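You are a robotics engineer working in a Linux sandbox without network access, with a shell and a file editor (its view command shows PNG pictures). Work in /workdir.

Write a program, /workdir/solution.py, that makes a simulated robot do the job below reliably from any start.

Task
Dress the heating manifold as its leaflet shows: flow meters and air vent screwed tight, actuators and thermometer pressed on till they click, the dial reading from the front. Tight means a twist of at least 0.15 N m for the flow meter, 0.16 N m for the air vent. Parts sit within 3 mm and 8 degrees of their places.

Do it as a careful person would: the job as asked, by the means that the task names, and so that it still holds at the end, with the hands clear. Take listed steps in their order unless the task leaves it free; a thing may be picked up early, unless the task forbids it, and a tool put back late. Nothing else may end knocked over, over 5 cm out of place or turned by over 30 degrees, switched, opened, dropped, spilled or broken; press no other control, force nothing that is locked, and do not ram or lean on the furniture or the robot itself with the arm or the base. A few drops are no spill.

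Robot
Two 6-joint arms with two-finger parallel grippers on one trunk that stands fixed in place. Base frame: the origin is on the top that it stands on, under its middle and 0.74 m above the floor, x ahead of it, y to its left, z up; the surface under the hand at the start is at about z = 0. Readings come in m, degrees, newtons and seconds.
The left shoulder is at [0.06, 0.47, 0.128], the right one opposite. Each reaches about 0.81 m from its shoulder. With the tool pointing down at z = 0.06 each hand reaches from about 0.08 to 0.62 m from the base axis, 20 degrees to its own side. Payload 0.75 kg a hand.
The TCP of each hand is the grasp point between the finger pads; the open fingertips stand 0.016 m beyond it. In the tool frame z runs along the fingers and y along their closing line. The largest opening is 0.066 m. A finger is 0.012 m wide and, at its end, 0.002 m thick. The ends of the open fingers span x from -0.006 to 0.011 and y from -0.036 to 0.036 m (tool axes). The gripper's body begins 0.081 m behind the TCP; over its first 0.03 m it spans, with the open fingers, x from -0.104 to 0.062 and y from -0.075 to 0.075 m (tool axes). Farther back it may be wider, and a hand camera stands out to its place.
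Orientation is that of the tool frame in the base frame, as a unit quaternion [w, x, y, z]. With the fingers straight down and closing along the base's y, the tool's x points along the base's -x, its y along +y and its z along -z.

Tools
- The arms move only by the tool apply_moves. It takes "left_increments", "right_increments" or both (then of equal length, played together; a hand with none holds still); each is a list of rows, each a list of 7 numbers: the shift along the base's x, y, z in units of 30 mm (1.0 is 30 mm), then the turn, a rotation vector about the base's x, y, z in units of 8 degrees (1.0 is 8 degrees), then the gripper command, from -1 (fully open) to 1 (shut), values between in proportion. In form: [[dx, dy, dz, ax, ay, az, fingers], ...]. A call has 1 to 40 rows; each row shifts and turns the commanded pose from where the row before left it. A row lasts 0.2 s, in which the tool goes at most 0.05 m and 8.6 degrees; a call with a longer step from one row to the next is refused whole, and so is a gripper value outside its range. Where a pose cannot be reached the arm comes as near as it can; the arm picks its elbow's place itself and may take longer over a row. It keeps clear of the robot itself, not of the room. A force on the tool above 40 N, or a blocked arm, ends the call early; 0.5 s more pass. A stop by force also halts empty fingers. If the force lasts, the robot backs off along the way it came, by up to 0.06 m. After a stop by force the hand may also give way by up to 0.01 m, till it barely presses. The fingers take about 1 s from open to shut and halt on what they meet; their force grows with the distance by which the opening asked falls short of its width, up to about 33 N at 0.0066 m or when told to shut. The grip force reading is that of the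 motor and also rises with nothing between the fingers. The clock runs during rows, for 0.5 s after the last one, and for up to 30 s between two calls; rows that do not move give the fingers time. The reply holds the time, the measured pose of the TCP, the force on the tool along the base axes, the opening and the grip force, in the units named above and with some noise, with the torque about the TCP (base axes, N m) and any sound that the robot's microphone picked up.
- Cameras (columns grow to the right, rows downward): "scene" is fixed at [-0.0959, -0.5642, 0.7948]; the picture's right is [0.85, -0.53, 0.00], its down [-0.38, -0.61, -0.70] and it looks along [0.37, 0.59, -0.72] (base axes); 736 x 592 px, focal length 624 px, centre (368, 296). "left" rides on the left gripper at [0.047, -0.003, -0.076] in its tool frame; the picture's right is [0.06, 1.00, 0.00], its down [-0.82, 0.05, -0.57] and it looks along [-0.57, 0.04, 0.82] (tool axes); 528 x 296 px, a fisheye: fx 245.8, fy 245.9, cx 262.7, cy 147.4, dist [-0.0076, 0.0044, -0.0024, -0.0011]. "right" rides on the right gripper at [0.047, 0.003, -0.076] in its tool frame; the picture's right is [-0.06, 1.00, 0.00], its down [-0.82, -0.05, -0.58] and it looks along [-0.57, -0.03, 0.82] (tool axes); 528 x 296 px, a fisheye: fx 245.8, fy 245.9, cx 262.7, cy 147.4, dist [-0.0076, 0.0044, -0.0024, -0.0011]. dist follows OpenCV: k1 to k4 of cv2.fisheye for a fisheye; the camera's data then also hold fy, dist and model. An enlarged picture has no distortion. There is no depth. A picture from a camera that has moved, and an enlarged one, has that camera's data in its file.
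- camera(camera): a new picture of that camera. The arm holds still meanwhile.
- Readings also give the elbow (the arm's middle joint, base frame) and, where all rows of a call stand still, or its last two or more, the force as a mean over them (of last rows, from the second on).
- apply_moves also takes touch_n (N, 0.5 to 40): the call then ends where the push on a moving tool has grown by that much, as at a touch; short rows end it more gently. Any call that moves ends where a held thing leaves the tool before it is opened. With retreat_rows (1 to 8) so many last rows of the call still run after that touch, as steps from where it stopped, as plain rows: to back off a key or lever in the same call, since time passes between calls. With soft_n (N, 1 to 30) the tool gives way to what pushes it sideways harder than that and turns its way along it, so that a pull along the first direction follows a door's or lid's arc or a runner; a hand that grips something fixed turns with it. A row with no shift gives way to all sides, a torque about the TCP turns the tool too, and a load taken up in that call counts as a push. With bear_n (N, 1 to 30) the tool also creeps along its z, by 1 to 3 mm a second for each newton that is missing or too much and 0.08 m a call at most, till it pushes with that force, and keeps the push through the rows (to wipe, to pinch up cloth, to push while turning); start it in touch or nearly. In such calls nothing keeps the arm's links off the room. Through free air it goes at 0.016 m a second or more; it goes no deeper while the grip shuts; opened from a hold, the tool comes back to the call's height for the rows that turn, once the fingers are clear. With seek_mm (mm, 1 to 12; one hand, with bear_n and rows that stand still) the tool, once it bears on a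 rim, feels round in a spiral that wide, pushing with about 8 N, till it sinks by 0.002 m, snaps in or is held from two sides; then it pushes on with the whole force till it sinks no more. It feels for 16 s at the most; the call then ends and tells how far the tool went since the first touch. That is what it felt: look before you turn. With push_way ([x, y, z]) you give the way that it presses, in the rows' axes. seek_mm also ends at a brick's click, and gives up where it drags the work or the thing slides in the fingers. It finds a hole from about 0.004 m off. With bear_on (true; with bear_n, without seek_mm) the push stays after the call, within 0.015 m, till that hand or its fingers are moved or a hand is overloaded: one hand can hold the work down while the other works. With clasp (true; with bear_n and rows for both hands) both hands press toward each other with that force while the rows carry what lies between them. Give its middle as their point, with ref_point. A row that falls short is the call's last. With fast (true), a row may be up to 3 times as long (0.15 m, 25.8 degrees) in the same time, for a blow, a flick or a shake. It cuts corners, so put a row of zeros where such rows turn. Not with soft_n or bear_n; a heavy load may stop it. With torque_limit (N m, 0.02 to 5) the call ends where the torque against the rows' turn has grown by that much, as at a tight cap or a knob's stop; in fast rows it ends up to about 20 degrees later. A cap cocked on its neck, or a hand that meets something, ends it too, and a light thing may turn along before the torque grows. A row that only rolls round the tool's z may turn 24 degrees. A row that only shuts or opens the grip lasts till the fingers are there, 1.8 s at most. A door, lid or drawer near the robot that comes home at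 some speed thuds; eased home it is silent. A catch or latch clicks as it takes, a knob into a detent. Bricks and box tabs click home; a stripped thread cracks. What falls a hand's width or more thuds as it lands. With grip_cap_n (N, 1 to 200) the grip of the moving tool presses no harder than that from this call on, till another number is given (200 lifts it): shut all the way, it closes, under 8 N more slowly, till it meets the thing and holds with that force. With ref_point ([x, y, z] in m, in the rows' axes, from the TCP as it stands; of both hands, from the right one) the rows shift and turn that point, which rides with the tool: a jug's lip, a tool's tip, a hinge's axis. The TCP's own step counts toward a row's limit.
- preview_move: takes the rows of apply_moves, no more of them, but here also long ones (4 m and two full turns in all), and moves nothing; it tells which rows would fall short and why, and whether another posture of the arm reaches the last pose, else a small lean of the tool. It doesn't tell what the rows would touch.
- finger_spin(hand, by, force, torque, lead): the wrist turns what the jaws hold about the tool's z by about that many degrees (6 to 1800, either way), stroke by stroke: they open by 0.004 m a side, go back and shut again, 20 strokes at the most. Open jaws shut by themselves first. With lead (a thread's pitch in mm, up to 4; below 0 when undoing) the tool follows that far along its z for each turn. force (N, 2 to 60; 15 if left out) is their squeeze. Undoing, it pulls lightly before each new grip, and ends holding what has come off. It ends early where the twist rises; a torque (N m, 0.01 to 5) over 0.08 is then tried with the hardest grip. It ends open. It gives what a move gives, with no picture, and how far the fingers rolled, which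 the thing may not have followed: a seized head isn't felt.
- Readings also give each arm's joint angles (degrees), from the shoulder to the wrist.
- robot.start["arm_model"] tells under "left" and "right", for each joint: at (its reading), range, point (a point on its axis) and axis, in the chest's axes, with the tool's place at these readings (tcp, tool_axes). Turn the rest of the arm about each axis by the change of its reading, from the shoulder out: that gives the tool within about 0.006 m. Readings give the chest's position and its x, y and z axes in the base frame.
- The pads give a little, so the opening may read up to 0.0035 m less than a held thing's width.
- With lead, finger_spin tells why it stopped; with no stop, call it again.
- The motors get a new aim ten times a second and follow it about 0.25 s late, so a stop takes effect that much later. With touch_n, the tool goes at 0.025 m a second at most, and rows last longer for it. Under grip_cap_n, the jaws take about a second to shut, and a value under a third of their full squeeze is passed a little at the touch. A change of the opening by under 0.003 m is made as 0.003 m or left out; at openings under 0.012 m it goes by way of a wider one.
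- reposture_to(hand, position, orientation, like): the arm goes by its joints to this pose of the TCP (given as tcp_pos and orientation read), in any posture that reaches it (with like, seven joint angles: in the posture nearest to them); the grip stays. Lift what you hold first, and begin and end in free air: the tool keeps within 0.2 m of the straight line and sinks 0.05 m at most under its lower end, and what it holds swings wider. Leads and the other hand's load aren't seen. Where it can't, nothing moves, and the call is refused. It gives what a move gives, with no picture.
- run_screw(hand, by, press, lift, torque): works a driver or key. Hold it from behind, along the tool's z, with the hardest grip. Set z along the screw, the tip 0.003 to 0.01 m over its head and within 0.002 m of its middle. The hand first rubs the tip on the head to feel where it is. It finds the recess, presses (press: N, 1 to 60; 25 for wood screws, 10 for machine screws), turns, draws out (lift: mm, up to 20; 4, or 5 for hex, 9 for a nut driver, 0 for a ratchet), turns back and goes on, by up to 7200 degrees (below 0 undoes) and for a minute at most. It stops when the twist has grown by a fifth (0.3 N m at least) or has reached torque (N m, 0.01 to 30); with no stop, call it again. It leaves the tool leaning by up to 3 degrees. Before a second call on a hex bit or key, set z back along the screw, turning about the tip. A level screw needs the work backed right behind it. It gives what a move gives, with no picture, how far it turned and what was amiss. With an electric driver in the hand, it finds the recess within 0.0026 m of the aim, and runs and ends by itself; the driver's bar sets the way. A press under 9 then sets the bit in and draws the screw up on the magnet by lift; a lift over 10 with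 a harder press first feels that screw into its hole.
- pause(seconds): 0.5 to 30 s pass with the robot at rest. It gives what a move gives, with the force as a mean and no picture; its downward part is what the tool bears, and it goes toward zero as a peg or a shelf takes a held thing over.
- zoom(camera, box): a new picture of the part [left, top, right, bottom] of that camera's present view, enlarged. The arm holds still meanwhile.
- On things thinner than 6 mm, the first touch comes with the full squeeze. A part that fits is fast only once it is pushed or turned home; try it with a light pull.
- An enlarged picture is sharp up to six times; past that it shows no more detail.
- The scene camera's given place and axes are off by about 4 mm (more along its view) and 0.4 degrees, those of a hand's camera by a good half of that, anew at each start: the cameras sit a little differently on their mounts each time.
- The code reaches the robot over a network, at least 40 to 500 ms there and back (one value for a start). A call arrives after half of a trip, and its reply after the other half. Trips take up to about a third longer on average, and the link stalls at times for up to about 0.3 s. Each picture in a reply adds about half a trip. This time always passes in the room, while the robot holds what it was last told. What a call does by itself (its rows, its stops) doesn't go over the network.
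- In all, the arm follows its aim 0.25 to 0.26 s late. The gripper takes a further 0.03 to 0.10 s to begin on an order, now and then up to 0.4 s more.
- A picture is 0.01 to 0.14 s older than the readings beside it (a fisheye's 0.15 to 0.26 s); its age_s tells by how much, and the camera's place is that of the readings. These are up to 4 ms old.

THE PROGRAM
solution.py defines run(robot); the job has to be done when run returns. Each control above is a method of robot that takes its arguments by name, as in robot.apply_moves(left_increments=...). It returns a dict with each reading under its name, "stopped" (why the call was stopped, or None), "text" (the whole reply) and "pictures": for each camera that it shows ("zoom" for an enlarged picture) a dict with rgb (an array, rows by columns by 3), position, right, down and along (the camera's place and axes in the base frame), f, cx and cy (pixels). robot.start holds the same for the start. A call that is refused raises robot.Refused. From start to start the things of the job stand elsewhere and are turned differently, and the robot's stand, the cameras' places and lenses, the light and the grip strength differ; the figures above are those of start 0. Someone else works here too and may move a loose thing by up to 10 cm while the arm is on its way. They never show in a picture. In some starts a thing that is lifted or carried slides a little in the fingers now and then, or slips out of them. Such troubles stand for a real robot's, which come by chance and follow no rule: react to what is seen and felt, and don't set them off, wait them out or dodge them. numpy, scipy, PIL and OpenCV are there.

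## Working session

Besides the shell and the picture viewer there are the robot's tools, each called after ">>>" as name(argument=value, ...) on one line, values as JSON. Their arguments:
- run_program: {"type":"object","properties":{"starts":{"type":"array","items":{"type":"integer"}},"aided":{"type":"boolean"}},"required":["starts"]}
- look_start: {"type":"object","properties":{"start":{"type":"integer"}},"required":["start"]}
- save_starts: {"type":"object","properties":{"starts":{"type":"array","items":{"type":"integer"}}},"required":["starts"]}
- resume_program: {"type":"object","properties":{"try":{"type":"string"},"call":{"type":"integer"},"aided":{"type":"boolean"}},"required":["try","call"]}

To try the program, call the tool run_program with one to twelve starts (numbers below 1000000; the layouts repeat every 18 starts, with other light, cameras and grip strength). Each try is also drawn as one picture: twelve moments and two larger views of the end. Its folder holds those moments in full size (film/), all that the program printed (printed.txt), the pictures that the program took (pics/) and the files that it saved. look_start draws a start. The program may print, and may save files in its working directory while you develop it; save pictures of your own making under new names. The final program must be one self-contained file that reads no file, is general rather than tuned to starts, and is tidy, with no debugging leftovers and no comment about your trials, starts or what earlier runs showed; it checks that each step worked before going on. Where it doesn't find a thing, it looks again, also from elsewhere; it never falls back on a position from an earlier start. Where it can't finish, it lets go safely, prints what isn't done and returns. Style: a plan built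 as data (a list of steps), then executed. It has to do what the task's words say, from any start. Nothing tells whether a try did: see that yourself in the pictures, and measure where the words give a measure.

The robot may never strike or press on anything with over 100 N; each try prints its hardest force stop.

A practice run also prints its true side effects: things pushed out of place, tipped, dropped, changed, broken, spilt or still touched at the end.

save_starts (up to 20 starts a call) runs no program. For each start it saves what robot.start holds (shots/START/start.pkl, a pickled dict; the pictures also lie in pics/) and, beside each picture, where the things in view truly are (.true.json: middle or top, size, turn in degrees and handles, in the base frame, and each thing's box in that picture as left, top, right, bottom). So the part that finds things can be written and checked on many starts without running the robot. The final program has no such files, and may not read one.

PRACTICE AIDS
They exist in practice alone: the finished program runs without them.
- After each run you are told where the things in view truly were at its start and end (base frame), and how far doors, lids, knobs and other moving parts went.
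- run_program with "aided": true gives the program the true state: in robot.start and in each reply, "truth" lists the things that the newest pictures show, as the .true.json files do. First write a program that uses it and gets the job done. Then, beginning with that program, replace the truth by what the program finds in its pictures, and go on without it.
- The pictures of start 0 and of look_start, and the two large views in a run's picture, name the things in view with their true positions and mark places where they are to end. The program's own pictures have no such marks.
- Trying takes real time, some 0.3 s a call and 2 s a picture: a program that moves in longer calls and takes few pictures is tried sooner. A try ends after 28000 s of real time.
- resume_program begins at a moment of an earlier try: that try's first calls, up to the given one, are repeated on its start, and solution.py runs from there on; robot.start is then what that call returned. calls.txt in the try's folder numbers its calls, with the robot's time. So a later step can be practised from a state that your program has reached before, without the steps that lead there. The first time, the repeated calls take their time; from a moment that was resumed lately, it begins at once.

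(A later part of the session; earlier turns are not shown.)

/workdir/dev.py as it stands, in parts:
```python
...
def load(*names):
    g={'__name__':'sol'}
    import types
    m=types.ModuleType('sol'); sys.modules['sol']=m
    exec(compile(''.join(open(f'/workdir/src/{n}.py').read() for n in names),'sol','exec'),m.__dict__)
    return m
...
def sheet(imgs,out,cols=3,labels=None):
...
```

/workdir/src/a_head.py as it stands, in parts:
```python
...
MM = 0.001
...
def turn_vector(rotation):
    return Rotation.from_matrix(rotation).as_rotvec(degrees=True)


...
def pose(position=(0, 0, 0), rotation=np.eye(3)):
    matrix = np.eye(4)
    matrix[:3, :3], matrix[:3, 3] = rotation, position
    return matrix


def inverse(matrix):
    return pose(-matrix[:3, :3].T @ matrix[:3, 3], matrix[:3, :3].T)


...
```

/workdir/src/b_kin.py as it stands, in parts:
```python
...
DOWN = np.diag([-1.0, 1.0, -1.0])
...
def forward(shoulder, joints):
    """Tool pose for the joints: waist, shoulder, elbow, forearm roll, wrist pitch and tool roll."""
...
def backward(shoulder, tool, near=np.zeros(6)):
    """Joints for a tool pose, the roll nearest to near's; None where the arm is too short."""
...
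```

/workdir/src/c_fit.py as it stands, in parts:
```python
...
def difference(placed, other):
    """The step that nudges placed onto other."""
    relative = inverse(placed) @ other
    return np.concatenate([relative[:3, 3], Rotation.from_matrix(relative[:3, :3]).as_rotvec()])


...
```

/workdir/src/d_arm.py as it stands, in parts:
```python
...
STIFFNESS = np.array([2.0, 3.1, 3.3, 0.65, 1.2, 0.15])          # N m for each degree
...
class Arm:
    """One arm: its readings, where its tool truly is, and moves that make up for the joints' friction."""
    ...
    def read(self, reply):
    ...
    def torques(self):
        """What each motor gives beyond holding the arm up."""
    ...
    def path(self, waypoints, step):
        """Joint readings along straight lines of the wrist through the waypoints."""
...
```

```bash
cd /workdir && cat > tmp/an1.py <<'E'
import sys; sys.path.insert(0,'/workdir')
from dev import *
S=load('a_head','b_kin','c_fit','d_arm'); globals().update({k:v for k,v in S.__dict__.items() if not k.startswith('__')})
L=pickle.load(open(sys.argv[1]+'/log.pkl','rb'))
class R: pass
arms={n:Arm(None,n,L['start']) for n in('left','right')}
n=0
for e in L['log']:
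    if e['call']!='apply_moves': continue
    h='left' if 'left_increments' in e['kw'] else 'right'; a=arms[h]
    q0=a.joints.copy(); t0=a.torques(); rows=np.array(e['kw'][h+'_increments'])
    c0=q0+t0/STIFFNESS; T=forward(a.shoulder,c0)
    for r in rows: T=pose(T[:3,3]+r[:3]*.03,Rotation.from_rotvec(r[3:6]*8,degrees=True).as_matrix()@T[:3,:3])
    c1=backward(a.shoulder,T,c0)
    for b in arms.values(): b.read(e['r'])
    t1=a.torques()
    if h==sys.argv[2] and e['tag'] and e['tag'][0]=='move':
        print(len(rows),'q',a.joints.round(0),'dcmd',None if c1 is None else (c1-c0).round(2),'dq',(a.joints-q0).round(2),'tau',t1,'lag',None if c1 is None else (c1-a.joints).round(2))
        if 'short' in e['r']['text'] or e['r']['stopped']: print(e['r']['text'][:300])
E
python3 tmp/an1.py runs/009_start9 left | cut -c1-260
```

```text
14 q [-64. -23. 113.  -0.  66.   0.] dcmd [-65.31  -3.33   6.93   0.52 -28.76  -0.82] dq [-65.   -4.5   8.3   0.6 -28.9  -0.7] tau [-0.07  0.67 -1.77 -0.09 -0.23 -0.  ] lag [-0.29  0.75 -1.05  0.02 -0.03  0.03]
3 q [-64. -23. 112.   0.  66.   0.] dcmd [-0.25  0.54 -0.51  0.53  0.66 -0.22] dq [-0.2  0.7 -0.6  0.5  0.2  0.1] tau [-0.06  0.53 -2.1   0.1   0.25  0.03] lag [-0.09  0.05 -0.45 -0.12  0.27 -0.33]
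3 q [-64. -23. 112.  -0.  66.  -0.] dcmd [-0.01 -1.28  0.02 -0.64  0.02 -0.56] dq [ 0.  -0.3 -0.2 -0.5  0.2 -0.4] tau [-0.05 -2.07 -2.02 -0.11  0.21 -0.07] lag [-0.04 -0.81 -0.42  0.02  0.02  0.07]
11 q [-64. -36. 152.  -0.  23.  -0.] dcmd [ -0.01 -12.44  40.78   0.2  -42.9    0.2 ] dq [ -0.3 -12.7  39.8   0.2 -42.7  -0.2] tau [-0.25 -1.1   1.66  0.07 -0.26  0.08] lag [ 0.26 -0.41  0.37 -0.17 -0.02 -0.03]
3 q [-64. -35. 152.  -0.  23.  -0.] dcmd [ 0.49  1.11  0.    0.    0.69 -0.  ] dq [ 0.6  0.4  0.3 -0.2  0.1  0.3] tau [ 0.24  0.46  1.57 -0.09  0.24 -0.08] lag [-0.24  0.35  0.21  0.31  0.38  0.23]
3 q [-64. -36. 152.   0.  24.   0.] dcmd [-0.51 -0.95 -1.24  0.52  0.18  0.74] dq [-0.3 -0.3 -0.3  0.7  0.4  0.6] tau [ 0.09 -0.77 -1.73 -0.05  0.27 -0.04] lag [-0.09 -0.51 -0.47 -0.32 -0.02 -0.37]
16 q [-64.   2.  75.  -0.  93.  -0.] dcmd [ -0.01  37.38 -76.53  -0.61  69.87  -0.4 ] dq [ -0.2  37.5 -76.9  -0.8  69.5  -0.6] tau [-0.11  1.29 -1.63 -0.12  0.28  0.01] lag [ 0.23 -0.37 -0.15  0.12  0.59 -0.03]
3 q [-64.   1.  75.   0.  94.  -0.] dcmd [ 0.32 -1.95  1.17  0.66  0.36  0.17] dq [ 0.1 -0.5  0.   0.5  0.6  0. ] tau [ 0.14 -2.34  0.91  0.11  0.25 -0.02] lag [ 0.16 -1.03  0.68 -0.02 -0.01  0.23]
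3 q [-64.   1.  75.  -0.  93.   1.] dcmd [ 0.09 -0.28  0.4  -0.56 -0.71  0.37] dq [ 0.4 -0.5  0.4 -0.5 -0.5  0.7] tau [ 0.25 -2.91  0.99 -0.08 -0.26  0.03] lag [-0.24 -0.53  0.28  0.12 -0.01 -0.47]
6 q [-64.  23.  63.   0.  94.  -0.] dcmd [ -0.51  23.55 -13.06   0.61   0.94  -0.92] dq [ -0.6  22.3 -12.    0.7   0.7  -0.9] tau [-0.06  1.94 -1.31 -0.02  0.3  -0.04] lag [ 0.21  0.31 -0.76 -0.22  0.02  0.17]
3 q [-64.  23.  63.  -0.  93.  -0.] dcmd [ 0.39 -1.47 -0.37 -0.55 -0.73  0.68] dq [ 0.2  0.  -0.5 -0.4 -0.6  0.1] tau [ 0.67 -3.2  -1.21 -0.12 -0.27  0.03] lag [ 0.16 -0.85 -0.26 -0.18  0.12  0.33]
3 q [-64.  23.  63.  -0.  94.   0.] dcmd [-0.17  0.19  0.93 -0.    0.85  0.14] dq [ 0.   0.   0.4 -0.1  0.5  0.5] tau [-0.27 -3.44  0.74  0.04  0.07  0.02] lag [ 0.16 -0.85  0.17 -0.09  0.12 -0.17]
4 q [-64.  36.  46.   0.  99.   0.] dcmd [  0.3   14.57 -19.02   0.22   5.05  -0.56] dq [  0.2  12.9 -17.4   0.2   4.7  -0.2] tau [ 0.28  1.7  -0.6  -0.03 -0.21 -0.04] lag [-0.04  0.56 -1.4   0.08  0.41 -0.23]
3 q [-64.  36.  44.  -0. 100.  -0.] dcmd [-0.33  0.01 -1.22 -0.24  0.58  0.03] dq [ 0.   0.4 -2.  -0.3  1.1 -0.2] tau [-0.23  2.1  -0.87 -0.09  0.29 -0.  ] lag [-0.19  0.16  0.6   0.02 -0.69 -0.03]
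3 q [-64.  36.  44.  -0.  99.   0.] dcmd [-0.07 -1.68  1.7   0.52 -1.44  0.24] dq [ 0.   0.   0.5  0.1 -1.1  0.3] tau [ 0.11 -2.33  0.91  0.14 -0.25  0.  ] lag [-0.19 -1.    0.93  0.28 -0.09 -0.07]
6 q [-64.  30.  54.   0.  82.   0.] dcmd [ -0.11  -6.32   8.56   0.1  -16.72  -0.34] dq [ -0.2  -6.6   9.4   0.4 -17.1   0. ] tau [-0.19 -3.71  0.85  0.08 -0.27  0.02] lag [ 0.14 -0.47 -0.56 -0.08  0.17 -0.33]
3 q [-64.  30.  53.  -0.  82.  -1.] dcmd [ 0.26  1.89 -1.65 -0.61  0.89 -0.46] dq [ 0.   0.4 -0.9 -0.3  0.6 -0.8] tau [ 0.41  1.91 -1.44 -0.03  0.27 -0.05] lag [ 0.16  0.29 -0.49 -0.18  0.07  0.47]
3 q [-64.  30.  53.  -0.  82.  -0.] dcmd [-0.04 -1.48 -0.02  0.   -0.66  1.05] dq [ 0.1  0.  -0.3 -0.1 -0.4  0.6] tau [ 0.14 -2.6  -1.26  0.08 -0.25  0.04] lag [ 0.06 -0.87 -0.16  0.05 -0.03  0.13]
13 q [-73.  29.  57.   1.  94. -50.] dcmd [ -8.25  -1.24   5.57   0.1   12.34 -50.42] dq [ -8.5  -1.    4.2   0.9  12.6 -50.2] tau [ 0.03 -2.9   0.75  0.04  0.33 -0.05] lag [ 0.32 -1.08  0.99 -0.67 -0.47  0.07]
3 q [-72.  29.  58.  -0.  93. -50.] dcmd [ 0.46 -0.14  0.77 -1.05 -1.25  0.64] dq [ 0.2  0.   0.8 -0.8 -1.   0.1] tau [ 0.1  -2.84  1.18 -0.15 -0.23  0.04] lag [ 0.27 -1.08  0.19 -0.18  0.03  0.23]
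3 q [-72.  29.  58.  -0.  94. -50.] dcmd [ 0.22 -0.16 -1.   -0.    0.72 -0.04] dq [ 0.3 -0.1 -0.1  0.   0.5  0.3] tau [ 0.35 -3.29 -1.49 -0.07  0.16  0.01] lag [-0.03 -0.98 -0.54 -0.23  0.03 -0.07]
24 q [-56.  30.  55.  -2.  96.  50.] dcmd [15.98  1.24 -0.09  0.   -0.1  99.86] dq [ 16.5   1.1  -2.4  -1.5   2.4 100. ] tau [ 0.13  0.57 -0.14 -0.09 -0.24  0.06] lag [-0.34 -0.92  1.86  1.4  -2.37 -0.07]
3 q [-56.  30.  57.   0.  94.  50.] dcmd [-0.56 -2.26  2.73  1.82 -2.67 -0.72] dq [-0.4 -0.8  1.9  1.8 -2.4 -0.2] tau [-0.07 -2.91  1.17  0.13 -0.24 -0.06] lag [-0.09 -1.28  0.79 -0.12 -0.47 -0.13]
3 q [-56.  29.  57.   0.  94.  50.] dcmd [-0.02 -0.34  0.44 -0.68 -0.27 -0.  ] dq [-0.1 -0.1  0.1 -0.2  0.  -0.1] tau [ 0.26 -3.32  0.94 -0.11 -0.22 -0.02] lag [ 0.05 -1.18  0.69 -0.28 -0.47 -0.31]
32 q [-72.  52.  17.   1. 113. -85.] dcmd [ -16.61   20.86  -36.04   -0.1    16.02 -139.9 ] dq [ -16.4   22.4  -39.7    0.7   19.3 -135.1] tau [-0.33 -1.38 -0.61  0.13 -0.21 -0.04] lag [-0.08 -2.61  3.95 -0.97 -3.47 -4.93]
time_s: 58.7
left_tcp_pos: [0.2265, -0.0488, 0.1731]
left_orientation: [0.003, -0.113, 0.993, 0.021]
left_wrist_force: [3.9, -10.2, 2.7]
left_moment: [0.16, 0.18, -0.03]
left_width: 0.0659
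left_finger_force: 0.1
left_joint angles: [72.5, 51.8, 0.0, 17.4, -0.8, 113.1, 85.2]
left_elbow: [0.142, 0.21, 
3 q [-73.  50.  21.  -0. 110. -90.] dcmd [-0.   -3.33  4.97 -1.18 -3.8  -4.68] dq [-0.1 -2.3  4.  -0.9 -2.9 -4.8] tau [ 0.08 -1.11 -0.69 -0.09  0.24  0.  ] lag [-0.07 -1.48  0.78 -0.08 -1.07 -0.13]
3 q [-72.  49.  22.   0. 109. -90.] dcmd [ 0.13 -1.12  0.99  0.42 -1.27  0.  ] dq [ 0.1 -0.8  1.   0.2 -1.3 -0.2] tau [ 0.96 -3.36 -1.03  0.11 -0.29 -0.05] lag [ 0.07 -0.68 -0.22  0.08  0.23  0.21]
40 q [-56.  52.  19.   0. 112.  90.] dcmd [  16.38    1.57   -0.74   -0.1     0.97 -179.33] dq [ 16.5   3.1  -3.3   0.2   3.3 180.7] tau [ 0.08 -3.07 -1.26 -0.15  0.27  0.08] lag [   0.36   -2.61    2.25   -0.13   -2.57 -360.37]
4 q [-56.  52.  15.   0. 113.  90.] dcmd [ 0.32 -2.78  3.47 -0.26 -3.29 -1.16] dq [ 0.2  0.  -4.2 -0.2  1.1 -0.7] tau [ 0.28  1.35  0.72 -0.09  0.26  0.01] lag [ 0.16 -3.78  7.28 -0.28 -4.17  0.07]
3 q [-56.  48.  23.  -0. 108.  90.] dcmd [ 0.01 -4.21  7.06 -0.15 -4.38  0.26] dq [ 0.  -3.5  7.8 -0.1 -5.1 -0.1] tau [ 0.33 -3.77 -1.17 -0.11 -0.25  0.06] lag [ 0.16 -0.28 -0.52 -0.18  0.93  0.43]
21 q [-64.  27.  61.   0.  68.  -1.] dcmd [ -8.55 -21.23  39.1    0.   -40.95 -90.22] dq [ -8.5 -20.9  37.9   0.4 -39.7 -90.4] tau [ 0.3  -3.28  1.2   0.08 -0.24  0.  ] lag [ 0.11 -1.55  0.85 -0.57 -1.46  0.57]
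3 q [-64.  27.  61.  -0.  68.  -0.] dcmd [ 0.12 -0.49  0.48 -0.7  -1.26  0.83] dq [ 0.  -0.2  0.2 -0.6 -0.6  0.3] tau [-0.1  -3.62  0.51 -0.1  -0.24 -0.  ] lag [ 0.26 -1.35  0.65  0.02 -0.86  0.53]
3 q [-64.  27.  61.  -0.  67.   0.] dcmd [ 0.31 -0.18  0.49  0.53 -0.66  0.54] dq [ 0.2 -0.2  0.4  0.2 -1.   0.8] tau [ 0.01 -3.84  0.93  0.11 -0.26  0.04] lag [ 0.06 -1.15  0.25  0.18  0.14 -0.27]
12 q [-77.   9.  88.  14.  63. -33.] dcmd [-16.37 -20.54  30.32  16.32  -3.51 -41.95] dq [-12.6 -17.9  26.4  13.7  -4.3 -33.2] tau [-0.15 -2.61  1.69  0.09 -0.2   0.01] lag [-3.76 -3.88  4.2   2.78  0.57 -8.52]
time_s: 82.5
left_tcp_pos: [0.2107, 0.017, 0.1984]
left_orientation: [0.197, 0.397, 0.893, -0.08]
left_wrist_force: [4.1, -16.1, 4.4]
left_moment: [0.18, 0.13, 0.03]
left_width: 0.0659
left_finger_force: 0.0
left_joint angles: [76.7, 9.1, 0.0, 87.6, -13.7, 62.6, 32.8]
left_elbow: [0.0849, 0.3671, 0.
6 q [-77.   9.  88.  14.  63. -33.] dcmd [-3.69 -3.04  3.69  2.65  0.74 -8.61] dq [0. 0. 0. 0. 0. 0.] tau [-0.09 -2.81  1.27  0.11 -0.22  0.02] lag [-3.76 -3.88  4.2   2.78  0.57 -8.52]
time_s: 83.3
left_tcp_pos: [0.2107, 0.0172, 0.1984]
left_orientation: [0.197, 0.397, 0.893, -0.08]
left_wrist_force: [3.7, -15.0, 3.2]
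left_moment: [0.19, 0.16, 0.03]
left_width: 0.0659
left_finger_force: 0.1
left_joint angles: [76.7, 9.1, 0.0, 87.6, -13.7, 62.6, 32.8]
left_elbow: [0.084, 0.367, 0.4
6 q [-77.   9.  88.  14.  63. -33.] dcmd [-3.72 -2.97  3.81  2.61  0.76 -8.65] dq [0. 0. 0. 0. 0. 0.] tau [ 0.15 -2.35  1.45  0.15 -0.14  0.06] lag [-3.76 -3.88  4.2   2.78  0.57 -8.52]
time_s: 84.1
left_tcp_pos: [0.2106, 0.0173, 0.1984]
left_orientation: [0.197, 0.397, 0.893, -0.08]
left_wrist_force: [2.9, -14.3, 3.6]
left_moment: [0.1, 0.17, 0.04]
left_width: 0.0659
left_finger_force: 0.1
left_joint angles: [76.7, 9.1, 0.0, 87.6, -13.7, 62.6, 32.8]
left_elbow: [0.084, 0.367, 0.41
20 q [-48.   6.  91. -17.  64.  41.] dcmd [ 28.86  -1.96   2.93 -30.41   0.69  73.73] dq [ 29.1  -2.8   3.3 -31.1   1.5  73.5] tau [-0.06  1.3  -1.57 -0.12  0.28 -0.03] lag [-0.16  0.08  0.07  0.92 -0.93  0.62]
3 q [-48.   6.  91. -16.  63.  41.] dcmd [-0.28 -1.5   1.38  1.47 -1.66  0.82] dq [-0.1 -0.2  0.4  1.3 -1.4  0.6] tau [-0.   -2.61  0.49  0.1   0.26  0.1 ] lag [-0.21 -0.88  0.5  -0.01 -0.03  0.02]
3 q [-48.   6.  91. -16.  63.  41.] dcmd [-0.21 -0.04  0.35 -0.53  0.25 -0.89] dq [-0.2 -0.1  0.1 -0.2  0.2 -0.3] tau [ 0.09 -2.17  1.05 -0.14  0.26 -0.08] lag [-0.01 -0.78  0.4  -0.18  0.27  0.05]
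```

```bash
cd /workdir && cat > tmp/an2.py <<'E'
import sys; sys.path.insert(0,'/workdir')
from dev import *
S=load('a_head','b_kin','c_fit','d_arm'); globals().update({k:v for k,v in S.__dict__.items() if not k.startswith('__')})
log=pickle.load(open('runs/008_start8/log.pkl','rb')); st=pickle.load(open('shots/8/start.pkl','rb'))
a=Arm(None,'right',st)
for i,(cmd,r,n) in enumerate(log[:46]):
    a.read(r); C=cmd['right']; t=a.torques(); E=forward(a.shoulder,a.joints+t/STIFFNESS)@inverse(forward(a.shoulder,a.joints))@a.reading
    print(n,'read-cmd',((a.reading[:3,3]-C[:3,3])*1000).round(1),turn_vector(a.reading[:3,:3]@C[:3,:3].T),' est-cmd',((E[:3,3]-C[:3,3])*1000).round(1),turn_vector(E[:3,:3]@C[:3,:3].T),'jt',backward(a.shoulder,E,a.joints)-backward(a.shoulder,C,a.joints))
E
python3 tmp/an2.py; python3 - <<'E'
import pickle
L=pickle.load(open('/workdir/runs/009_start9/log.pkl','rb'))
seen=set()
for e in L['log']:
    if e['call']=='apply_moves':
        t=[l for l in e['r']['text'].split('\n') if not l.startswith(('left_','right_','time_s','chest'))]
        t=' | '.join(t)[:500]
        if t not in seen: seen.add(t); print(e['r']['stopped'],t)
E
```

```text
12 read-cmd [-1.2 -4.6  1.4] [0.48 0.44 0.29]  est-cmd [-2.2 -4.9  3.7] [ 0.79 -0.22  0.19] jt [-1.23 -0.97  0.31  0.72  0.26 -1.51]
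3 read-cmd [-3.4 -2.9  4. ] [0.81 0.36 0.22]  est-cmd [-2.4 -2.6  3.5] [1.02 0.16 0.  ] jt [-1.   -0.69  0.06  1.04  0.55 -1.14]
3 read-cmd [ 0.1 -2.4 -0.3] [ 0.46  0.48 -0.36]  est-cmd [-2.  -2.5  2.3] [ 0.67  0.37 -0.28] jt [-0.83 -0.41  0.    0.72  0.61 -0.64]
3 read-cmd [-3.9 -3.2 -0.5] [ 0.71  0.86 -0.03]  est-cmd [-0.9 -3.1  3.4] [ 0.78 -0.2   0.4 ] jt [-0.97 -0.63  0.02  0.75  0.22 -1.45]
3 read-cmd [ 2.1 -1.2  1.8] [ 0.6   0.27 -0.06]  est-cmd [-1.5 -1.6  4.3] [0.49 0.09 0.2 ] jt [-0.53 -0.47 -0.34  0.49  0.77 -0.79]
3 read-cmd [-2.5 -1.1  0.7] [0.43 0.9  0.37]  est-cmd [-1.9 -1.3  4. ] [ 0.73  0.17 -0.02] jt [-0.63 -0.49 -0.26  0.76  0.74 -0.69]
3 read-cmd [-5.1 -1.9  4.7] [ 0.84  0.26 -0.14]  est-cmd [-2.  -1.3  5.2] [ 0.83 -0.2   0.09] jt [-0.61 -0.82 -0.14  0.76  0.55 -0.81]
3 read-cmd [ 0.  -0.5  3.6] [ 0.74 -0.02  0.25]  est-cmd [-2.8 -0.8  3.6] [0.85 0.36 0.07] jt [-0.59 -0.53 -0.13  0.9   0.82 -0.77]
3 read-cmd [-4.1 -1.   2.1] [0.59 0.67 0.52]  est-cmd [-1.  -0.4  4.1] [0.92 0.04 0.29] jt [-0.59 -0.41 -0.34  0.91  0.59 -0.98]
3 read-cmd [-1.  -1.9  3.4] [ 0.58  0.19 -0.38]  est-cmd [-3.1 -1.6  3.1] [ 0.52  0.6  -0.01] jt [-0.56 -0.4  -0.16  0.64  1.03 -0.61]
3 read-cmd [-2.8 -1.6  5.8] [0.74 0.1  0.28]  est-cmd [-3.5 -1.6  5.6] [ 0.67 -0.18  0.46] jt [-0.52 -1.09  0.07  0.59  0.69 -1.09]
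12 read-cmd [-3.2 -1.6  2.8] [0.69 0.03 0.03]  est-cmd [-2.4 -1.   0.9] [ 0.52  0.5  -0.08] jt [-0.27 -0.44  0.45  0.71  0.1  -0.23]
3 read-cmd [-2.3 -0.9  4.8] [ 0.8  -0.01 -0.02]  est-cmd [-2.7 -1.3  2.7] [0.51 0.28 0.07] jt [-0.2  -0.66  0.4   0.58  0.2  -0.31]
3 read-cmd [-5.5 -3.1  2.5] [ 0.18  0.47 -0.1 ]  est-cmd [-3.2 -1.4  1.8] [0.47 0.27 0.11] jt [-0.17 -0.74  0.71  0.55 -0.02 -0.31]
3 read-cmd [ 0.4 -1.6 -4.3] [ 0.19  0.66 -0.23]  est-cmd [-2.6 -2.4  2. ] [ 0.53  0.27 -0.11] jt [-0.33 -0.78  0.71  0.59 -0.03 -0.26]
3 read-cmd [-1.8 -2.7  3.4] [ 0.5  -0.08  0.13]  est-cmd [-2.  -2.7  1.7] [0.18 0.11 0.08] jt [-0.24 -0.66  0.61  0.21  0.04 -0.34]
3 read-cmd [-2.2 -1.1  3.2] [ 0.71  0.17 -0.2 ]  est-cmd [-2.1 -1.5 -0.5] [ 0.09  0.73 -0.11] jt [-0.24 -0.13  0.28  0.49  0.39 -0.19]
3 read-cmd [-3.9 -2.  -5.4] [-0.4   1.28  0.38]  est-cmd [-2.3 -1.2  2.6] [ 0.6   0.12 -0.12] jt [-0.22 -0.71  0.5   0.57 -0.03 -0.14]
3 read-cmd [-1.  -1.8 -8.3] [-0.38  1.37 -0.29]  est-cmd [-2.1 -1.6  0.7] [0.23 0.54 0.12] jt [-0.26 -0.32  0.3   0.51  0.33 -0.4 ]
3 read-cmd [-3.2 -2.2 -0.2] [ 0.4   0.24 -0.04]  est-cmd [-3.2 -1.8 -0.7] [0.36 0.46 0.03] jt [-0.22 -0.61  1.    0.56 -0.21 -0.28]
3 read-cmd [-0.4 -1.  -3.4] [ 0.08  0.61 -0.43]  est-cmd [-1.4 -1.6  3.2] [ 0.84 -0.23 -0.42] jt [-0.34 -0.91  0.64  0.56 -0.41  0.06]
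3 read-cmd [-0.9 -1.2  4.4] [ 0.85 -0.05  0.02]  est-cmd [-0.8 -3.9  2.6] [ 0.4   0.29 -0.54] jt [-0.62 -0.6   0.34  0.5   0.27 -0.12]
12 read-cmd [-3.7 -2.6  3.3] [ 0.31  0.67 -0.61]  est-cmd [-4.5 -4.1  3.3] [ 0.39  0.35 -0.36] jt [-0.57 -1.3   0.41  0.53  0.93 -0.32]
3 read-cmd [-5.5 -4.5  2.4] [0.04 0.69 0.  ]  est-cmd [-3.6 -2.2  5. ] [0.59 0.15 0.15] jt [-0.38 -1.15 -0.01  0.58  0.96 -0.57]
3 read-cmd [-1.8 -1.6  6.9] [1.05 0.03 0.03]  est-cmd [-3.4 -3.4  4.3] [ 0.49  0.61 -0.02] jt [-0.8  -0.98 -0.03  0.77  1.21 -0.92]
3 read-cmd [-1.2 -2.   5.1] [ 0.86  0.   -0.18]  est-cmd [-3.8 -2.7  4.3] [ 0.74  0.42 -0.48] jt [-0.68 -1.19  0.14  0.84  0.95 -0.36]
3 read-cmd [-2.3 -1.3  5.5] [ 0.56  0.44 -0.24]  est-cmd [-3.  -1.1  5.2] [ 0.73  0.18 -0.33] jt [-0.35 -1.05 -0.15  0.7   0.9  -0.14]
3 read-cmd [-4.4 -2.2  5.9] [ 0.86  0.32 -0.14]  est-cmd [-3.2 -2.1  4.4] [0.75 0.27 0.23] jt [-0.59 -1.12  0.06  0.78  0.83 -1.01]
3 read-cmd [-1.4 -1.4  3.7] [ 0.77  0.31 -0.32]  est-cmd [-3.5 -3.3  4.1] [ 0.7   0.25 -0.34] jt [-0.71 -1.29  0.22  0.71  0.83 -0.54]
3 read-cmd [-3.7 -3.   0.9] [0.02 1.13 0.05]  est-cmd [-2.7 -1.6  4.9] [ 0.71  0.5  -0.18] jt [-0.67 -0.83 -0.28  0.89  1.1  -0.65]
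3 read-cmd [-1.4 -1.2  4.8] [ 0.76  0.61 -0.24]  est-cmd [-2.8 -2.5  5.7] [ 0.62  0.57 -0.02] jt [-0.79 -0.94 -0.37  0.85  1.37 -0.96]
3 read-cmd [-2.1 -1.8  2.5] [ 0.39  0.7  -0.26]  est-cmd [-3.1 -2.4  5.1] [ 0.68  0.53 -0.39] jt [-0.75 -0.97 -0.22  0.86  1.21 -0.51]
3 read-cmd [-3.9 -3.9  3.1] [0.36 0.67 0.27]  est-cmd [-1.6 -2.4  3.6] [0.64 0.44 0.07] jt [-0.89 -0.72 -0.09  0.78  0.82 -1.11]
12 read-cmd [-5.1 -1.8  2.2] [0.46 0.11 0.28]  est-cmd [-4.2 -1.4  3.2] [ 0.58  0.24 -0.26] jt [-0.44 -0.88  0.22  0.64  0.7  -0.26]
3 read-cmd [-6.6 -1.8  2.2] [0.6  0.34 0.64]  est-cmd [-4.2 -1.2  2.2] [0.57 0.19 0.61] jt [-0.39 -0.88  0.42  0.62  0.45 -1.08]
3 read-cmd [-5.6 -2.1  3. ] [ 0.36  0.42 -0.14]  est-cmd [-3.4 -0.9  3. ] [0.47 0.12 0.07] jt [-0.3  -0.74  0.14  0.5   0.58 -0.43]
3 read-cmd [-1.3 -2.1  4.2] [ 0.7  -0.37 -0.13]  est-cmd [-4.  -2.9  2.6] [0.43 0.19 0.15] jt [-0.61 -0.93  0.4   0.44  0.58 -0.83]
3 read-cmd [-2.7 -1.9  2.4] [0.49 0.64 0.07]  est-cmd [-4.  -1.9  3.9] [ 0.58  0.13 -0.03] jt [-0.53 -0.96  0.17  0.61  0.73 -0.57]
3 read-cmd [-2.7 -2.2  5.6] [ 0.54 -0.31 -0.11]  est-cmd [-4.2 -2.1  4.3] [ 0.51  0.34 -0.31] jt [-0.56 -0.89  0.05  0.58  1.02 -0.29]
3 read-cmd [-3.  -1.6  6.6] [ 0.77 -0.52 -0.06]  est-cmd [-5.3 -1.7  3.3] [0.39 0.41 0.15] jt [-0.32 -0.99  0.35  0.46  0.91 -0.55]
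3 read-cmd [-6.2 -1.7 -0.9] [ 0.11  1.61 -0.02]  est-cmd [-4.3 -1.   5.1] [0.43 0.19 0.02] jt [-0.23 -0.91 -0.12  0.48  1.06 -0.33]
3 read-cmd [-3.  -2.   7.5] [ 0.7  -0.42 -0.07]  est-cmd [-4.6 -2.1  5.2] [ 0.57  0.37 -0.22] jt [-0.56 -1.02 -0.01  0.64  1.2  -0.45]
3 read-cmd [-6.2 -2.2  0.1] [ 0.19  1.03 -0.08]  est-cmd [-3.5 -2.3  4.6] [ 0.43 -0.12  0.14] jt [-0.47 -1.05  0.1   0.37  0.68 -0.68]
3 read-cmd [-5.2 -3.3  4. ] [ 0.39  0.19 -0.15]  est-cmd [-3.8 -2.1  3.1] [0.55 0.13 0.04] jt [-0.54 -0.92  0.3   0.57  0.57 -0.66]
12 read-cmd [-6.8 -3.9  1.8] [ 0.54  0.6  -0.15]  est-cmd [-3.3 -3.2  1.7] [0.53 0.19 0.3 ] jt [-0.65 -0.82  0.62  0.57  0.21 -1.05]
3 read-cmd [-6.1 -3.2  2.1] [0.65 0.65 0.1 ]  est-cmd [-2.8 -1.9  2.5] [0.69 0.18 0.05] jt [-0.54 -0.72  0.35  0.74  0.3  -0.73]
None left joints allow a turn about the tool's z of: [170.0, -170.0]
None right joints allow a turn about the tool's z of: [170.0, -170.0]
None left joints allow a turn about the tool's z of: [220.0, -120.0]
None left joints allow a turn about the tool's z of: [120.0, -220.0]
None left hand out of reach, approached as far as the arm can: row 30 (row 30: the arm is stretched; short by 0.006 m and 4.0 degrees) | left joints allow a turn about the tool's z of: [260.0, -90.0]
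None left joints allow a turn about the tool's z of: [260.0, -80.0]
None left joints allow a turn about the tool's z of: [80.0, -50.0]
None left joints allow a turn about the tool's z of: [80.0, -260.0]
None left hand out of reach, approached as far as the arm can: row 9 (row 9: the arm would meet the robot's body; short by 0.015 m and 2.0 degrees) | left joints allow a turn about the tool's z of: [200.0, -140.0]
None left hand out of reach, approached as far as the arm can: row 1 (row 1: the arm would meet the robot's body; short by 0.007 m and 1.0 degrees) | left joints allow a turn about the tool's z of: [200.0, -140.0]
None left joints allow a turn about the tool's z of: [130.0, -210.0]
None right joints allow a turn about the tool's z of: [160.0, -170.0]
None right joints allow a turn about the tool's z of: [150.0, -170.0]
None right joints allow a turn about the tool's z of: [220.0, -120.0]
None right joints allow a turn about the tool's z of: [120.0, -220.0]
None right joints allow a turn about the tool's z of: [260.0, -80.0]
None right joints allow a turn about the tool's z of: [80.0, -260.0]
None right joints allow a turn about the tool's z of: [210.0, -130.0]
None right joints allow a turn about the tool's z of: [220.0, -130.0]
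None right hand out of reach, approached as far as the arm can: row 20 (row 20: the arm would meet the robot's body; short by 0.008 m and 2.0 degrees) | right joints allow a turn about the tool's z of: [130.0, -210.0]
None right hand out of reach, approached as far as the arm can: row 1 (row 1: the arm would meet the robot's body; short by 0.009 m and 2.0 degrees) | right joints allow a turn about the tool's z of: [130.0, -210.0]
```

View /workdir/runs/009_start9/film.png

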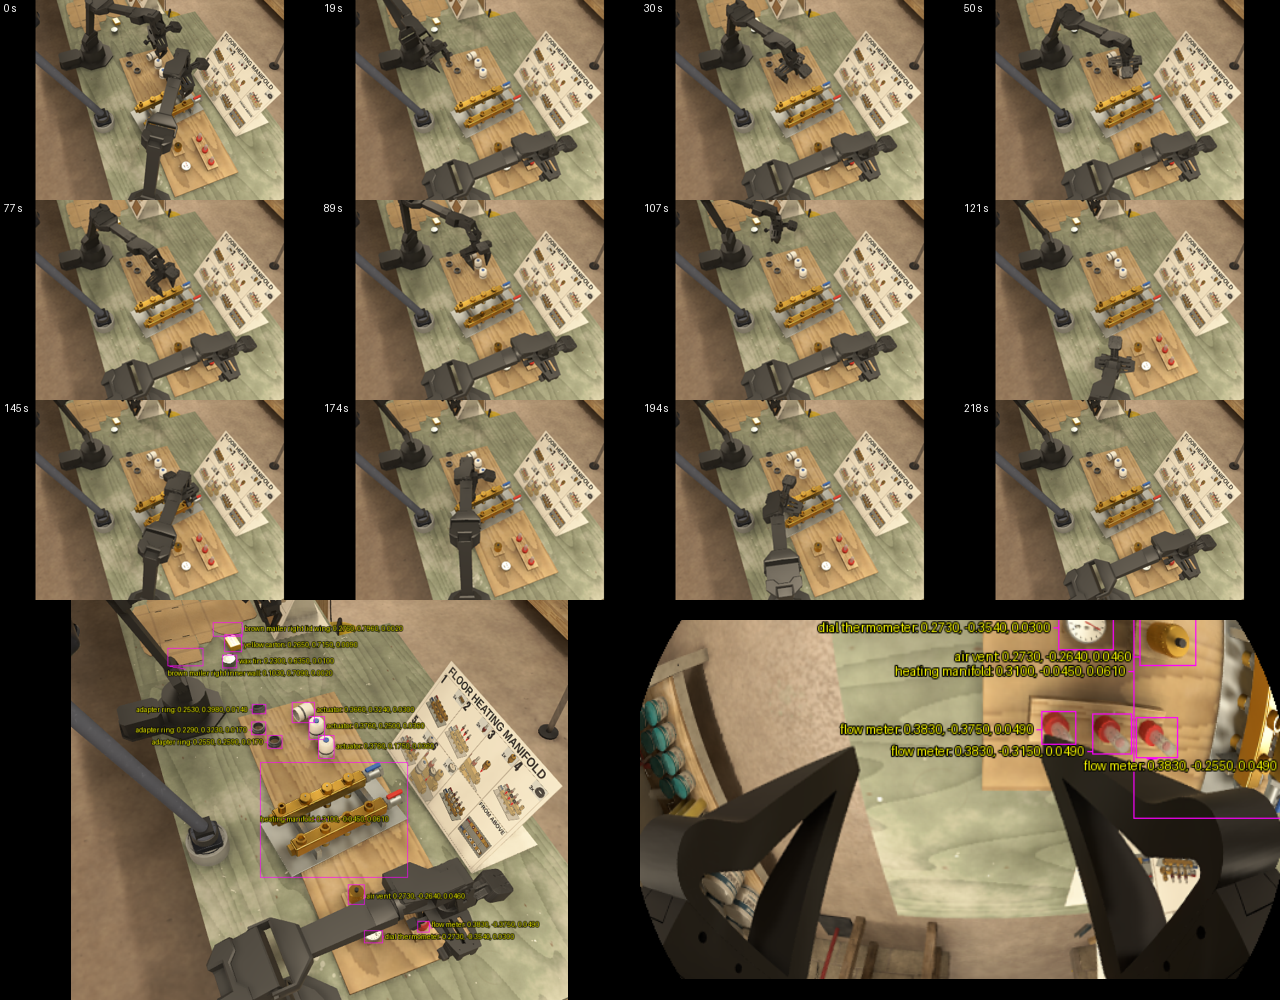

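```bash
cd /workdir && cat > tmp/an3.py <<'E'
import sys; sys.path.insert(0,'/workdir')
from dev import *
from scipy.optimize import least_squares
S=load('a_head','b_kin','c_fit','d_arm'); globals().update({k:v for k,v in S.__dict__.items() if not k.startswith('__')})
ims=[]
for d,s in (('008_start8',8),('008_start11',11)):
  for h in ('left','right'):
    log=pickle.load(open(f'runs/{d}/log.pkl','rb')); st=pickle.load(open(f'shots/{s}/start.pkl','rb'))
    a=Arm(None,h,st); Q=[];T=[];C=[]
    for cmd,r,n in log:
        a.read(r); Q.append(backward(a.shoulder,a.reading,a.joints)); T.append(a.torques()); C.append(cmd[h])
    Q=np.array(Q);T=np.array(T); C0=Arm(None,h,st).reading
    def lag(x):
        # start offset: position shift, rotation applied on the tool side
        return np.array([backward(a.shoulder,pose(c[:3,3]+x[:3]*MM,c[:3,:3]@Rotation.from_rotvec(x[3:6],degrees=True).as_matrix()),q)-q for c,q in zip(C,Q)])
    f=least_squares(lambda x:((lag(x)-T/STIFFNESS)).ravel(),np.zeros(6)); Lg=lag(f.x)
    print(d,h,f.x,'res',(Lg-T/STIFFNESS).std(0),'slope',[round(np.polyfit(T[:,j],Lg[:,j],1)[0],2) for j in range(6)],1/STIFFNESS)
    dq=np.diff(Q,axis=0,prepend=Q[:1])
    for j in range(6):
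        im=np.full((220,260,3),255,np.uint8); sc=[.6,4,2.5,.25,.5,.15][j]; cv2.line(im,(130,0),(130,220),(200,)*3); cv2.line(im,(0,110),(260,110),(200,)*3); cv2.rectangle(im,(0,0),(259,219),(0,0,0))
        for t,l,v in zip(T[:,j],Lg[:,j],dq[:,j]): cv2.circle(im,(int(130+t/sc*120),int(110-l*80)),2,(255,0,0) if v>.1 else (0,0,255) if v<-.1 else (0,180,0),-1)
        ims.append(im)
sheet(ims,'tmp/a.png',6)
E
python3 tmp/an3.py
```

```text
008_start8 left [-1.15  0.13  2.27  0.7  -0.15  0.03] res [0.21 0.27 0.23 0.24 0.24 0.3 ] slope [np.float64(0.34), np.float64(0.32), np.float64(0.29), np.float64(1.25), np.float64(0.49), np.float64(3.46)] [0.5  0.32 0.3  1.54 0.83 6.67]
008_start8 right [-3.34 -2.12  2.89 -0.6   0.2  -0.03] res [0.19 0.23 0.3  0.16 0.23 0.28] slope [np.float64(0.24), np.float64(0.31), np.float64(0.29), np.float64(1.0), np.float64(0.58), np.float64(1.77)] [0.5  0.32 0.3  1.54 0.83 6.67]
008_start11 left [-0.98 -0.21  2.73  0.62 -0.2   0.11] res [0.2  0.25 0.2  0.24 0.21 0.33] slope [np.float64(0.37), np.float64(0.3), np.float64(0.27), np.float64(1.28), np.float64(0.5), np.float64(1.17)] [0.5  0.32 0.3  1.54 0.83 6.67]
008_start11 right [-2.28 -1.19  3.95 -0.49  0.08  0.04] res [0.21 0.21 0.25 0.21 0.2  0.27] slope [np.float64(0.1), np.float64(0.31), np.float64(0.33), np.float64(0.99), np.float64(0.61), np.float64(2.08)] [0.5  0.32 0.3  1.54 0.83 6.67]
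```

View /workdir/tmp/a.png

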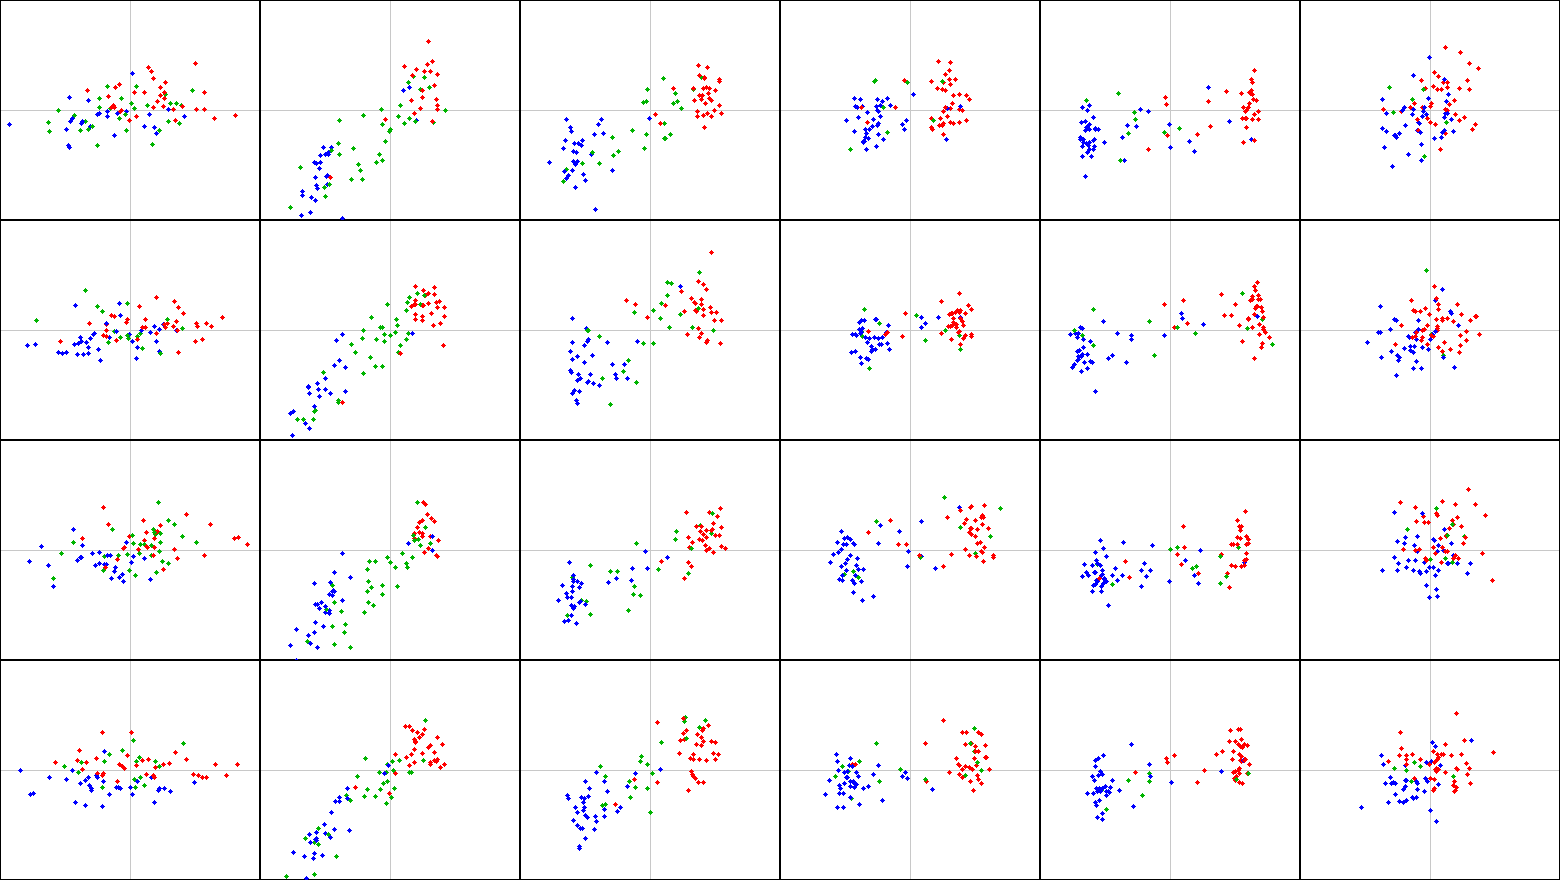

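```bash
cd /workdir && cat >> tmp/an3.py <<'E'
    R=Lg-T/STIFFNESS; R-=R.mean(0)
    print(' ac1',np.array([np.corrcoef(R[1:,j],R[:-1,j])[0,1] for j in range(6)]),'ac2',np.array([np.corrcoef(R[2:,j],R[:-2,j])[0,1] for j in range(6)]),'ac4',np.array([np.corrcoef(R[4:,j],R[:-4,j])[0,1] for j in range(6)]))
    print(np.corrcoef(R.T))
E
sed -i 's/^sheet.*//' tmp/an3.py; python3 - <<'E'
s=open('/workdir/tmp/an3.py').read().replace("ims.append(im)\n\n","ims.append(im)\n"); open('/workdir/tmp/an3.py','w').write(s)
E
python3 tmp/an3.py | grep -v slope | head -30; python3 - <<'E'
import pickle,numpy as np
L=pickle.load(open('/workdir/runs/009_start9/log.pkl','rb'))
for e in L['log']:
    if e['call']=='apply_moves' and e['tag'] and e['tag']==('fing','left'):
        r=e['r']; print(r['time_s'],r['left_tcp_pos'],r['left_joint angles'],r['left_wrist_force'],r['right_tcp_pos'])
E
```

```text
 ac1 [0.39 0.69 0.22 0.73 0.03 0.32] ac2 [0.36 0.6  0.32 0.6  0.16 0.33] ac4 [0.39 0.55 0.34 0.53 0.23 0.34]
[[ 1.    0.23 -0.19 -0.54  0.18  0.55]
 [ 0.23  1.   -0.57  0.09  0.2   0.1 ]
 [-0.19 -0.57  1.   -0.06 -0.73 -0.07]
 [-0.54  0.09 -0.06  1.   -0.16 -0.6 ]
 [ 0.18  0.2  -0.73 -0.16  1.    0.07]
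 [ 0.55  0.1  -0.07 -0.6   0.07  1.  ]]
 ac1 [ 0.42  0.48  0.65  0.34  0.45 -0.16] ac2 [0.29 0.46 0.56 0.23 0.25 0.24] ac4 [ 0.19  0.25  0.47  0.19 -0.05 -0.1 ]
[[ 1.    0.07  0.23 -0.48 -0.    0.38]
 [ 0.07  1.   -0.23  0.06  0.03  0.03]
 [ 0.23 -0.23  1.   -0.17 -0.67 -0.05]
 [-0.48  0.06 -0.17  1.    0.14 -0.3 ]
 [-0.    0.03 -0.67  0.14  1.    0.18]
 [ 0.38  0.03 -0.05 -0.3   0.18  1.  ]]
 ac1 [0.32 0.65 0.34 0.58 0.13 0.05] ac2 [0.38 0.58 0.22 0.54 0.15 0.07] ac4 [0.41 0.53 0.27 0.36 0.09 0.09]
[[ 1.    0.21 -0.03 -0.55 -0.05  0.52]
 [ 0.21  1.   -0.57  0.14  0.31  0.21]
 [-0.03 -0.57  1.   -0.13 -0.78 -0.1 ]
 [-0.55  0.14 -0.13  1.   -0.01 -0.42]
 [-0.05  0.31 -0.78 -0.01  1.    0.01]
 [ 0.52  0.21 -0.1  -0.42  0.01  1.  ]]
 ac1 [ 0.31  0.52  0.62  0.38  0.27 -0.02] ac2 [0.21 0.42 0.63 0.33 0.19 0.09] ac4 [0.23 0.32 0.65 0.21 0.22 0.06]
[[ 1.    0.08  0.3  -0.58 -0.22  0.35]
 [ 0.08  1.   -0.03 -0.11  0.1  -0.03]
 [ 0.3  -0.03  1.   -0.31 -0.72  0.2 ]
 [-0.58 -0.11 -0.31  1.    0.22 -0.28]
 [-0.22  0.1  -0.72  0.22  1.   -0.31]
 [ 0.35 -0.03  0.2  -0.28 -0.31  1.  ]]
98.2 [0.2978, 0.3618, 0.1288] [24.2, -15.1, 0.0, 125.5, 0.3, 69.4, 0.1] [2.6, -1.3, 4.9] [0.3158, -0.4708, 0.2586]
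99.4 [0.2977, 0.3619, 0.1286] [24.2, -15.1, 0.0, 125.6, 0.3, 69.4, 0.1] [3.2, -0.5, 3.8] [0.3158, -0.4708, 0.2586]
100.8 [0.2975, 0.3619, 0.1284] [24.2, -15.1, 0.0, 125.6, 0.3, 69.4, 0.1] [2.4, -0.4, 1.8] [0.3158, -0.4708, 0.2586]
102.0 [0.2974, 0.362, 0.1283] [24.2, -15.1, 0.0, 125.6, 0.3, 69.4, 0.1] [1.7, -0.5, 2.0] [0.3158, -0.4708, 0.2586]
103.3 [0.2973, 0.3618, 0.1283] [24.3, -15.1, 0.0, 125.6, 0.3, 69.4, 0.1] [1.3, -0.8, 2.0] [0.3158, -0.4708, 0.2586]
104.5 [0.2972, 0.3618, 0.1282] [24.3, -15.1, 0.0, 125.7, 0.3, 69.3, 0.1] [2.3, -0.5, 2.5] [0.3158, -0.4708, 0.2586]
106.0 [0.297, 0.3619, 0.128] [24.3, -15.1, 0.0, 125.7, 0.3, 69.3, 0.1] [2.5, -0.5, 2.2] [0.3158, -0.4708, 0.2586]
107.2 [0.2969, 0.362, 0.1279] [24.3, -15.1, 0.0, 125.7, 0.3, 69.3, 0.1] [1.5, -0.6, 1.4] [0.3158, -0.4708, 0.2586]
109.2 [0.2969, 0.362, 0.1279] [24.3, -15.1, 0.0, 125.7, 0.3, 69.4, 0.1] [-1.5, 1.4, -0.2] [0.3158, -0.4708, 0.2586]
110.4 [0.2969, 0.362, 0.1279] [24.3, -15.1, 0.0, 125.7, 0.3, 69.4, 0.1] [-1.6, 2.0, -1.2] [0.3158, -0.4708, 0.2586]
113.0 [0.3201, 0.4712, 0.2481] [0.0, -18.3, 0.0, 105.2, -0.3, 93.7, -0.1] [-6.8, -0.4, -7.7] [0.3158, -0.4708, 0.2586]
```

```bash
cd /workdir && cat > tmp/an3.py <<'E'
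import sys; sys.path.insert(0,'/workdir')
from dev import *
from scipy.optimize import least_squares
S=load('a_head','b_kin','c_fit','d_arm'); globals().update({k:v for k,v in S.__dict__.items() if not k.startswith('__')})
np.set_printoptions(precision=3)
for d,s in (('008_start8',8),('008_start11',11)):
  for h in ('left','right'):
    log=pickle.load(open(f'runs/{d}/log.pkl','rb')); st=pickle.load(open(f'shots/{s}/start.pkl','rb'))
    a=Arm(None,h,st); Q=[];T=[];C=[]
    print('start',a.reading[:3,3],turn_vector(DOWN.T@a.reading[:3,:3]))
    for cmd,r,n in log:
        a.read(r); Q.append(backward(a.shoulder,a.reading,a.joints)); T.append(a.torques()); C.append(cmd[h])
    Q=np.array(Q);T=np.array(T)
    up=np.sin(np.radians(Q[:,1]+11.31)); fo=np.sin(np.radians(Q[:,1]+Q[:,2])); one=up*0+1
    X=[np.c_[T[:,0]],np.c_[T[:,1],up,fo,one],np.c_[T[:,2],fo,one],np.c_[T[:,3]],np.c_[T[:,4],one],np.c_[T[:,5]]]
    def lag(x):
        return np.array([backward(a.shoulder,pose(c[:3,3]+x[:3]*MM,c[:3,:3]@Rotation.from_rotvec(x[3:6],degrees=True).as_matrix()),q)-q for c,q in zip(C,Q)])
    def res(x,show=False):
        Lg=lag(x); out=[]
        for j in range(6):
            c=np.linalg.lstsq(X[j],Lg[:,j],rcond=None)[0]; out.append(Lg[:,j]-X[j]@c)
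            if show: print('  ',j,c,out[-1].std().round(2))
        return np.array(out).ravel()
    f=least_squares(res,np.zeros(6)); print(d,h,f.x); R=res(f.x,True).reshape(6,-1).T
    E=np.array([difference(forward(a.shoulder,q),forward(a.shoulder,q+r)) for q,r in zip(Q,R)])
    print(' cart',E.std(0)*[1e3,1e3,1e3,57,57,57],' ac1',np.array([np.corrcoef(R[1:,j],R[:-1,j])[0,1] for j in range(6)]))
E
python3 tmp/an3.py
```

```text
start [0.314 0.161 0.26 ] [-0.573  0.458  0.229]
008_start8 left [-2.22   0.663 -4.884  0.929 -0.592  0.034]
   0 [0.385] 0.17
   1 [  0.325  -0.97  -16.789  16.276] 0.17
   2 [  0.287  29.87  -27.856] 0.21
   3 [1.275] 0.14
   4 [ 0.495 -2.064] 0.22
   5 [4.158] 0.24
 cart [0.947 0.826 0.964 0.168 0.167 0.235]  ac1 [ 0.111  0.22   0.165  0.396  0.12  -0.038]
start [ 0.34  -0.094  0.259] [ 0.688  0.458 -0.229]
008_start8 right [-3.668 -2.203 15.11  -0.73  -0.226 -0.04 ]
   0 [0.243] 0.18
   1 [ 0.298 -0.589  6.108 -6.669] 0.16
   2 [ 0.303  7.803 -9.37 ] 0.24
   3 [0.974] 0.13
   4 [0.55  1.816] 0.19
   5 [2.132] 0.24
 cart [0.981 0.842 1.01  0.145 0.182 0.227]  ac1 [ 0.409  0.199  0.445  0.048  0.353 -0.059]
start [0.318 0.154 0.26 ] [-0.802  0.573  0.229]
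008_start11 left [-0.847 -0.278  5.133  0.876 -0.659  0.093]
   0 [0.377] 0.16
   1 [  0.299  -0.661 -10.079   9.529] 0.15
   2 [  0.281  14.189 -14.197] 0.17
   3 [1.223] 0.14
   4 [ 0.511 -0.246] 0.2
   5 [1.264] 0.25
 cart [0.78  0.796 0.717 0.147 0.171 0.225]  ac1 [ 0.03   0.172  0.3    0.158  0.256 -0.081]
start [ 0.341 -0.091  0.26 ] [ 0.688  0.573 -0.229]
008_start11 right [-1.955 -0.89  16.347 -0.66  -0.482  0.025]
   0 [0.116] 0.18
   1 [  0.305  -0.616  11.725 -12.166] 0.15
   2 [ 0.333  4.257 -5.97 ] 0.18
   3 [1.049] 0.16
   4 [0.567 1.693] 0.17
   5 [2.569] 0.23
 cart [0.668 0.83  0.83  0.17  0.192 0.212]  ac1 [0.176 0.193 0.308 0.112 0.051 0.17 ]
```

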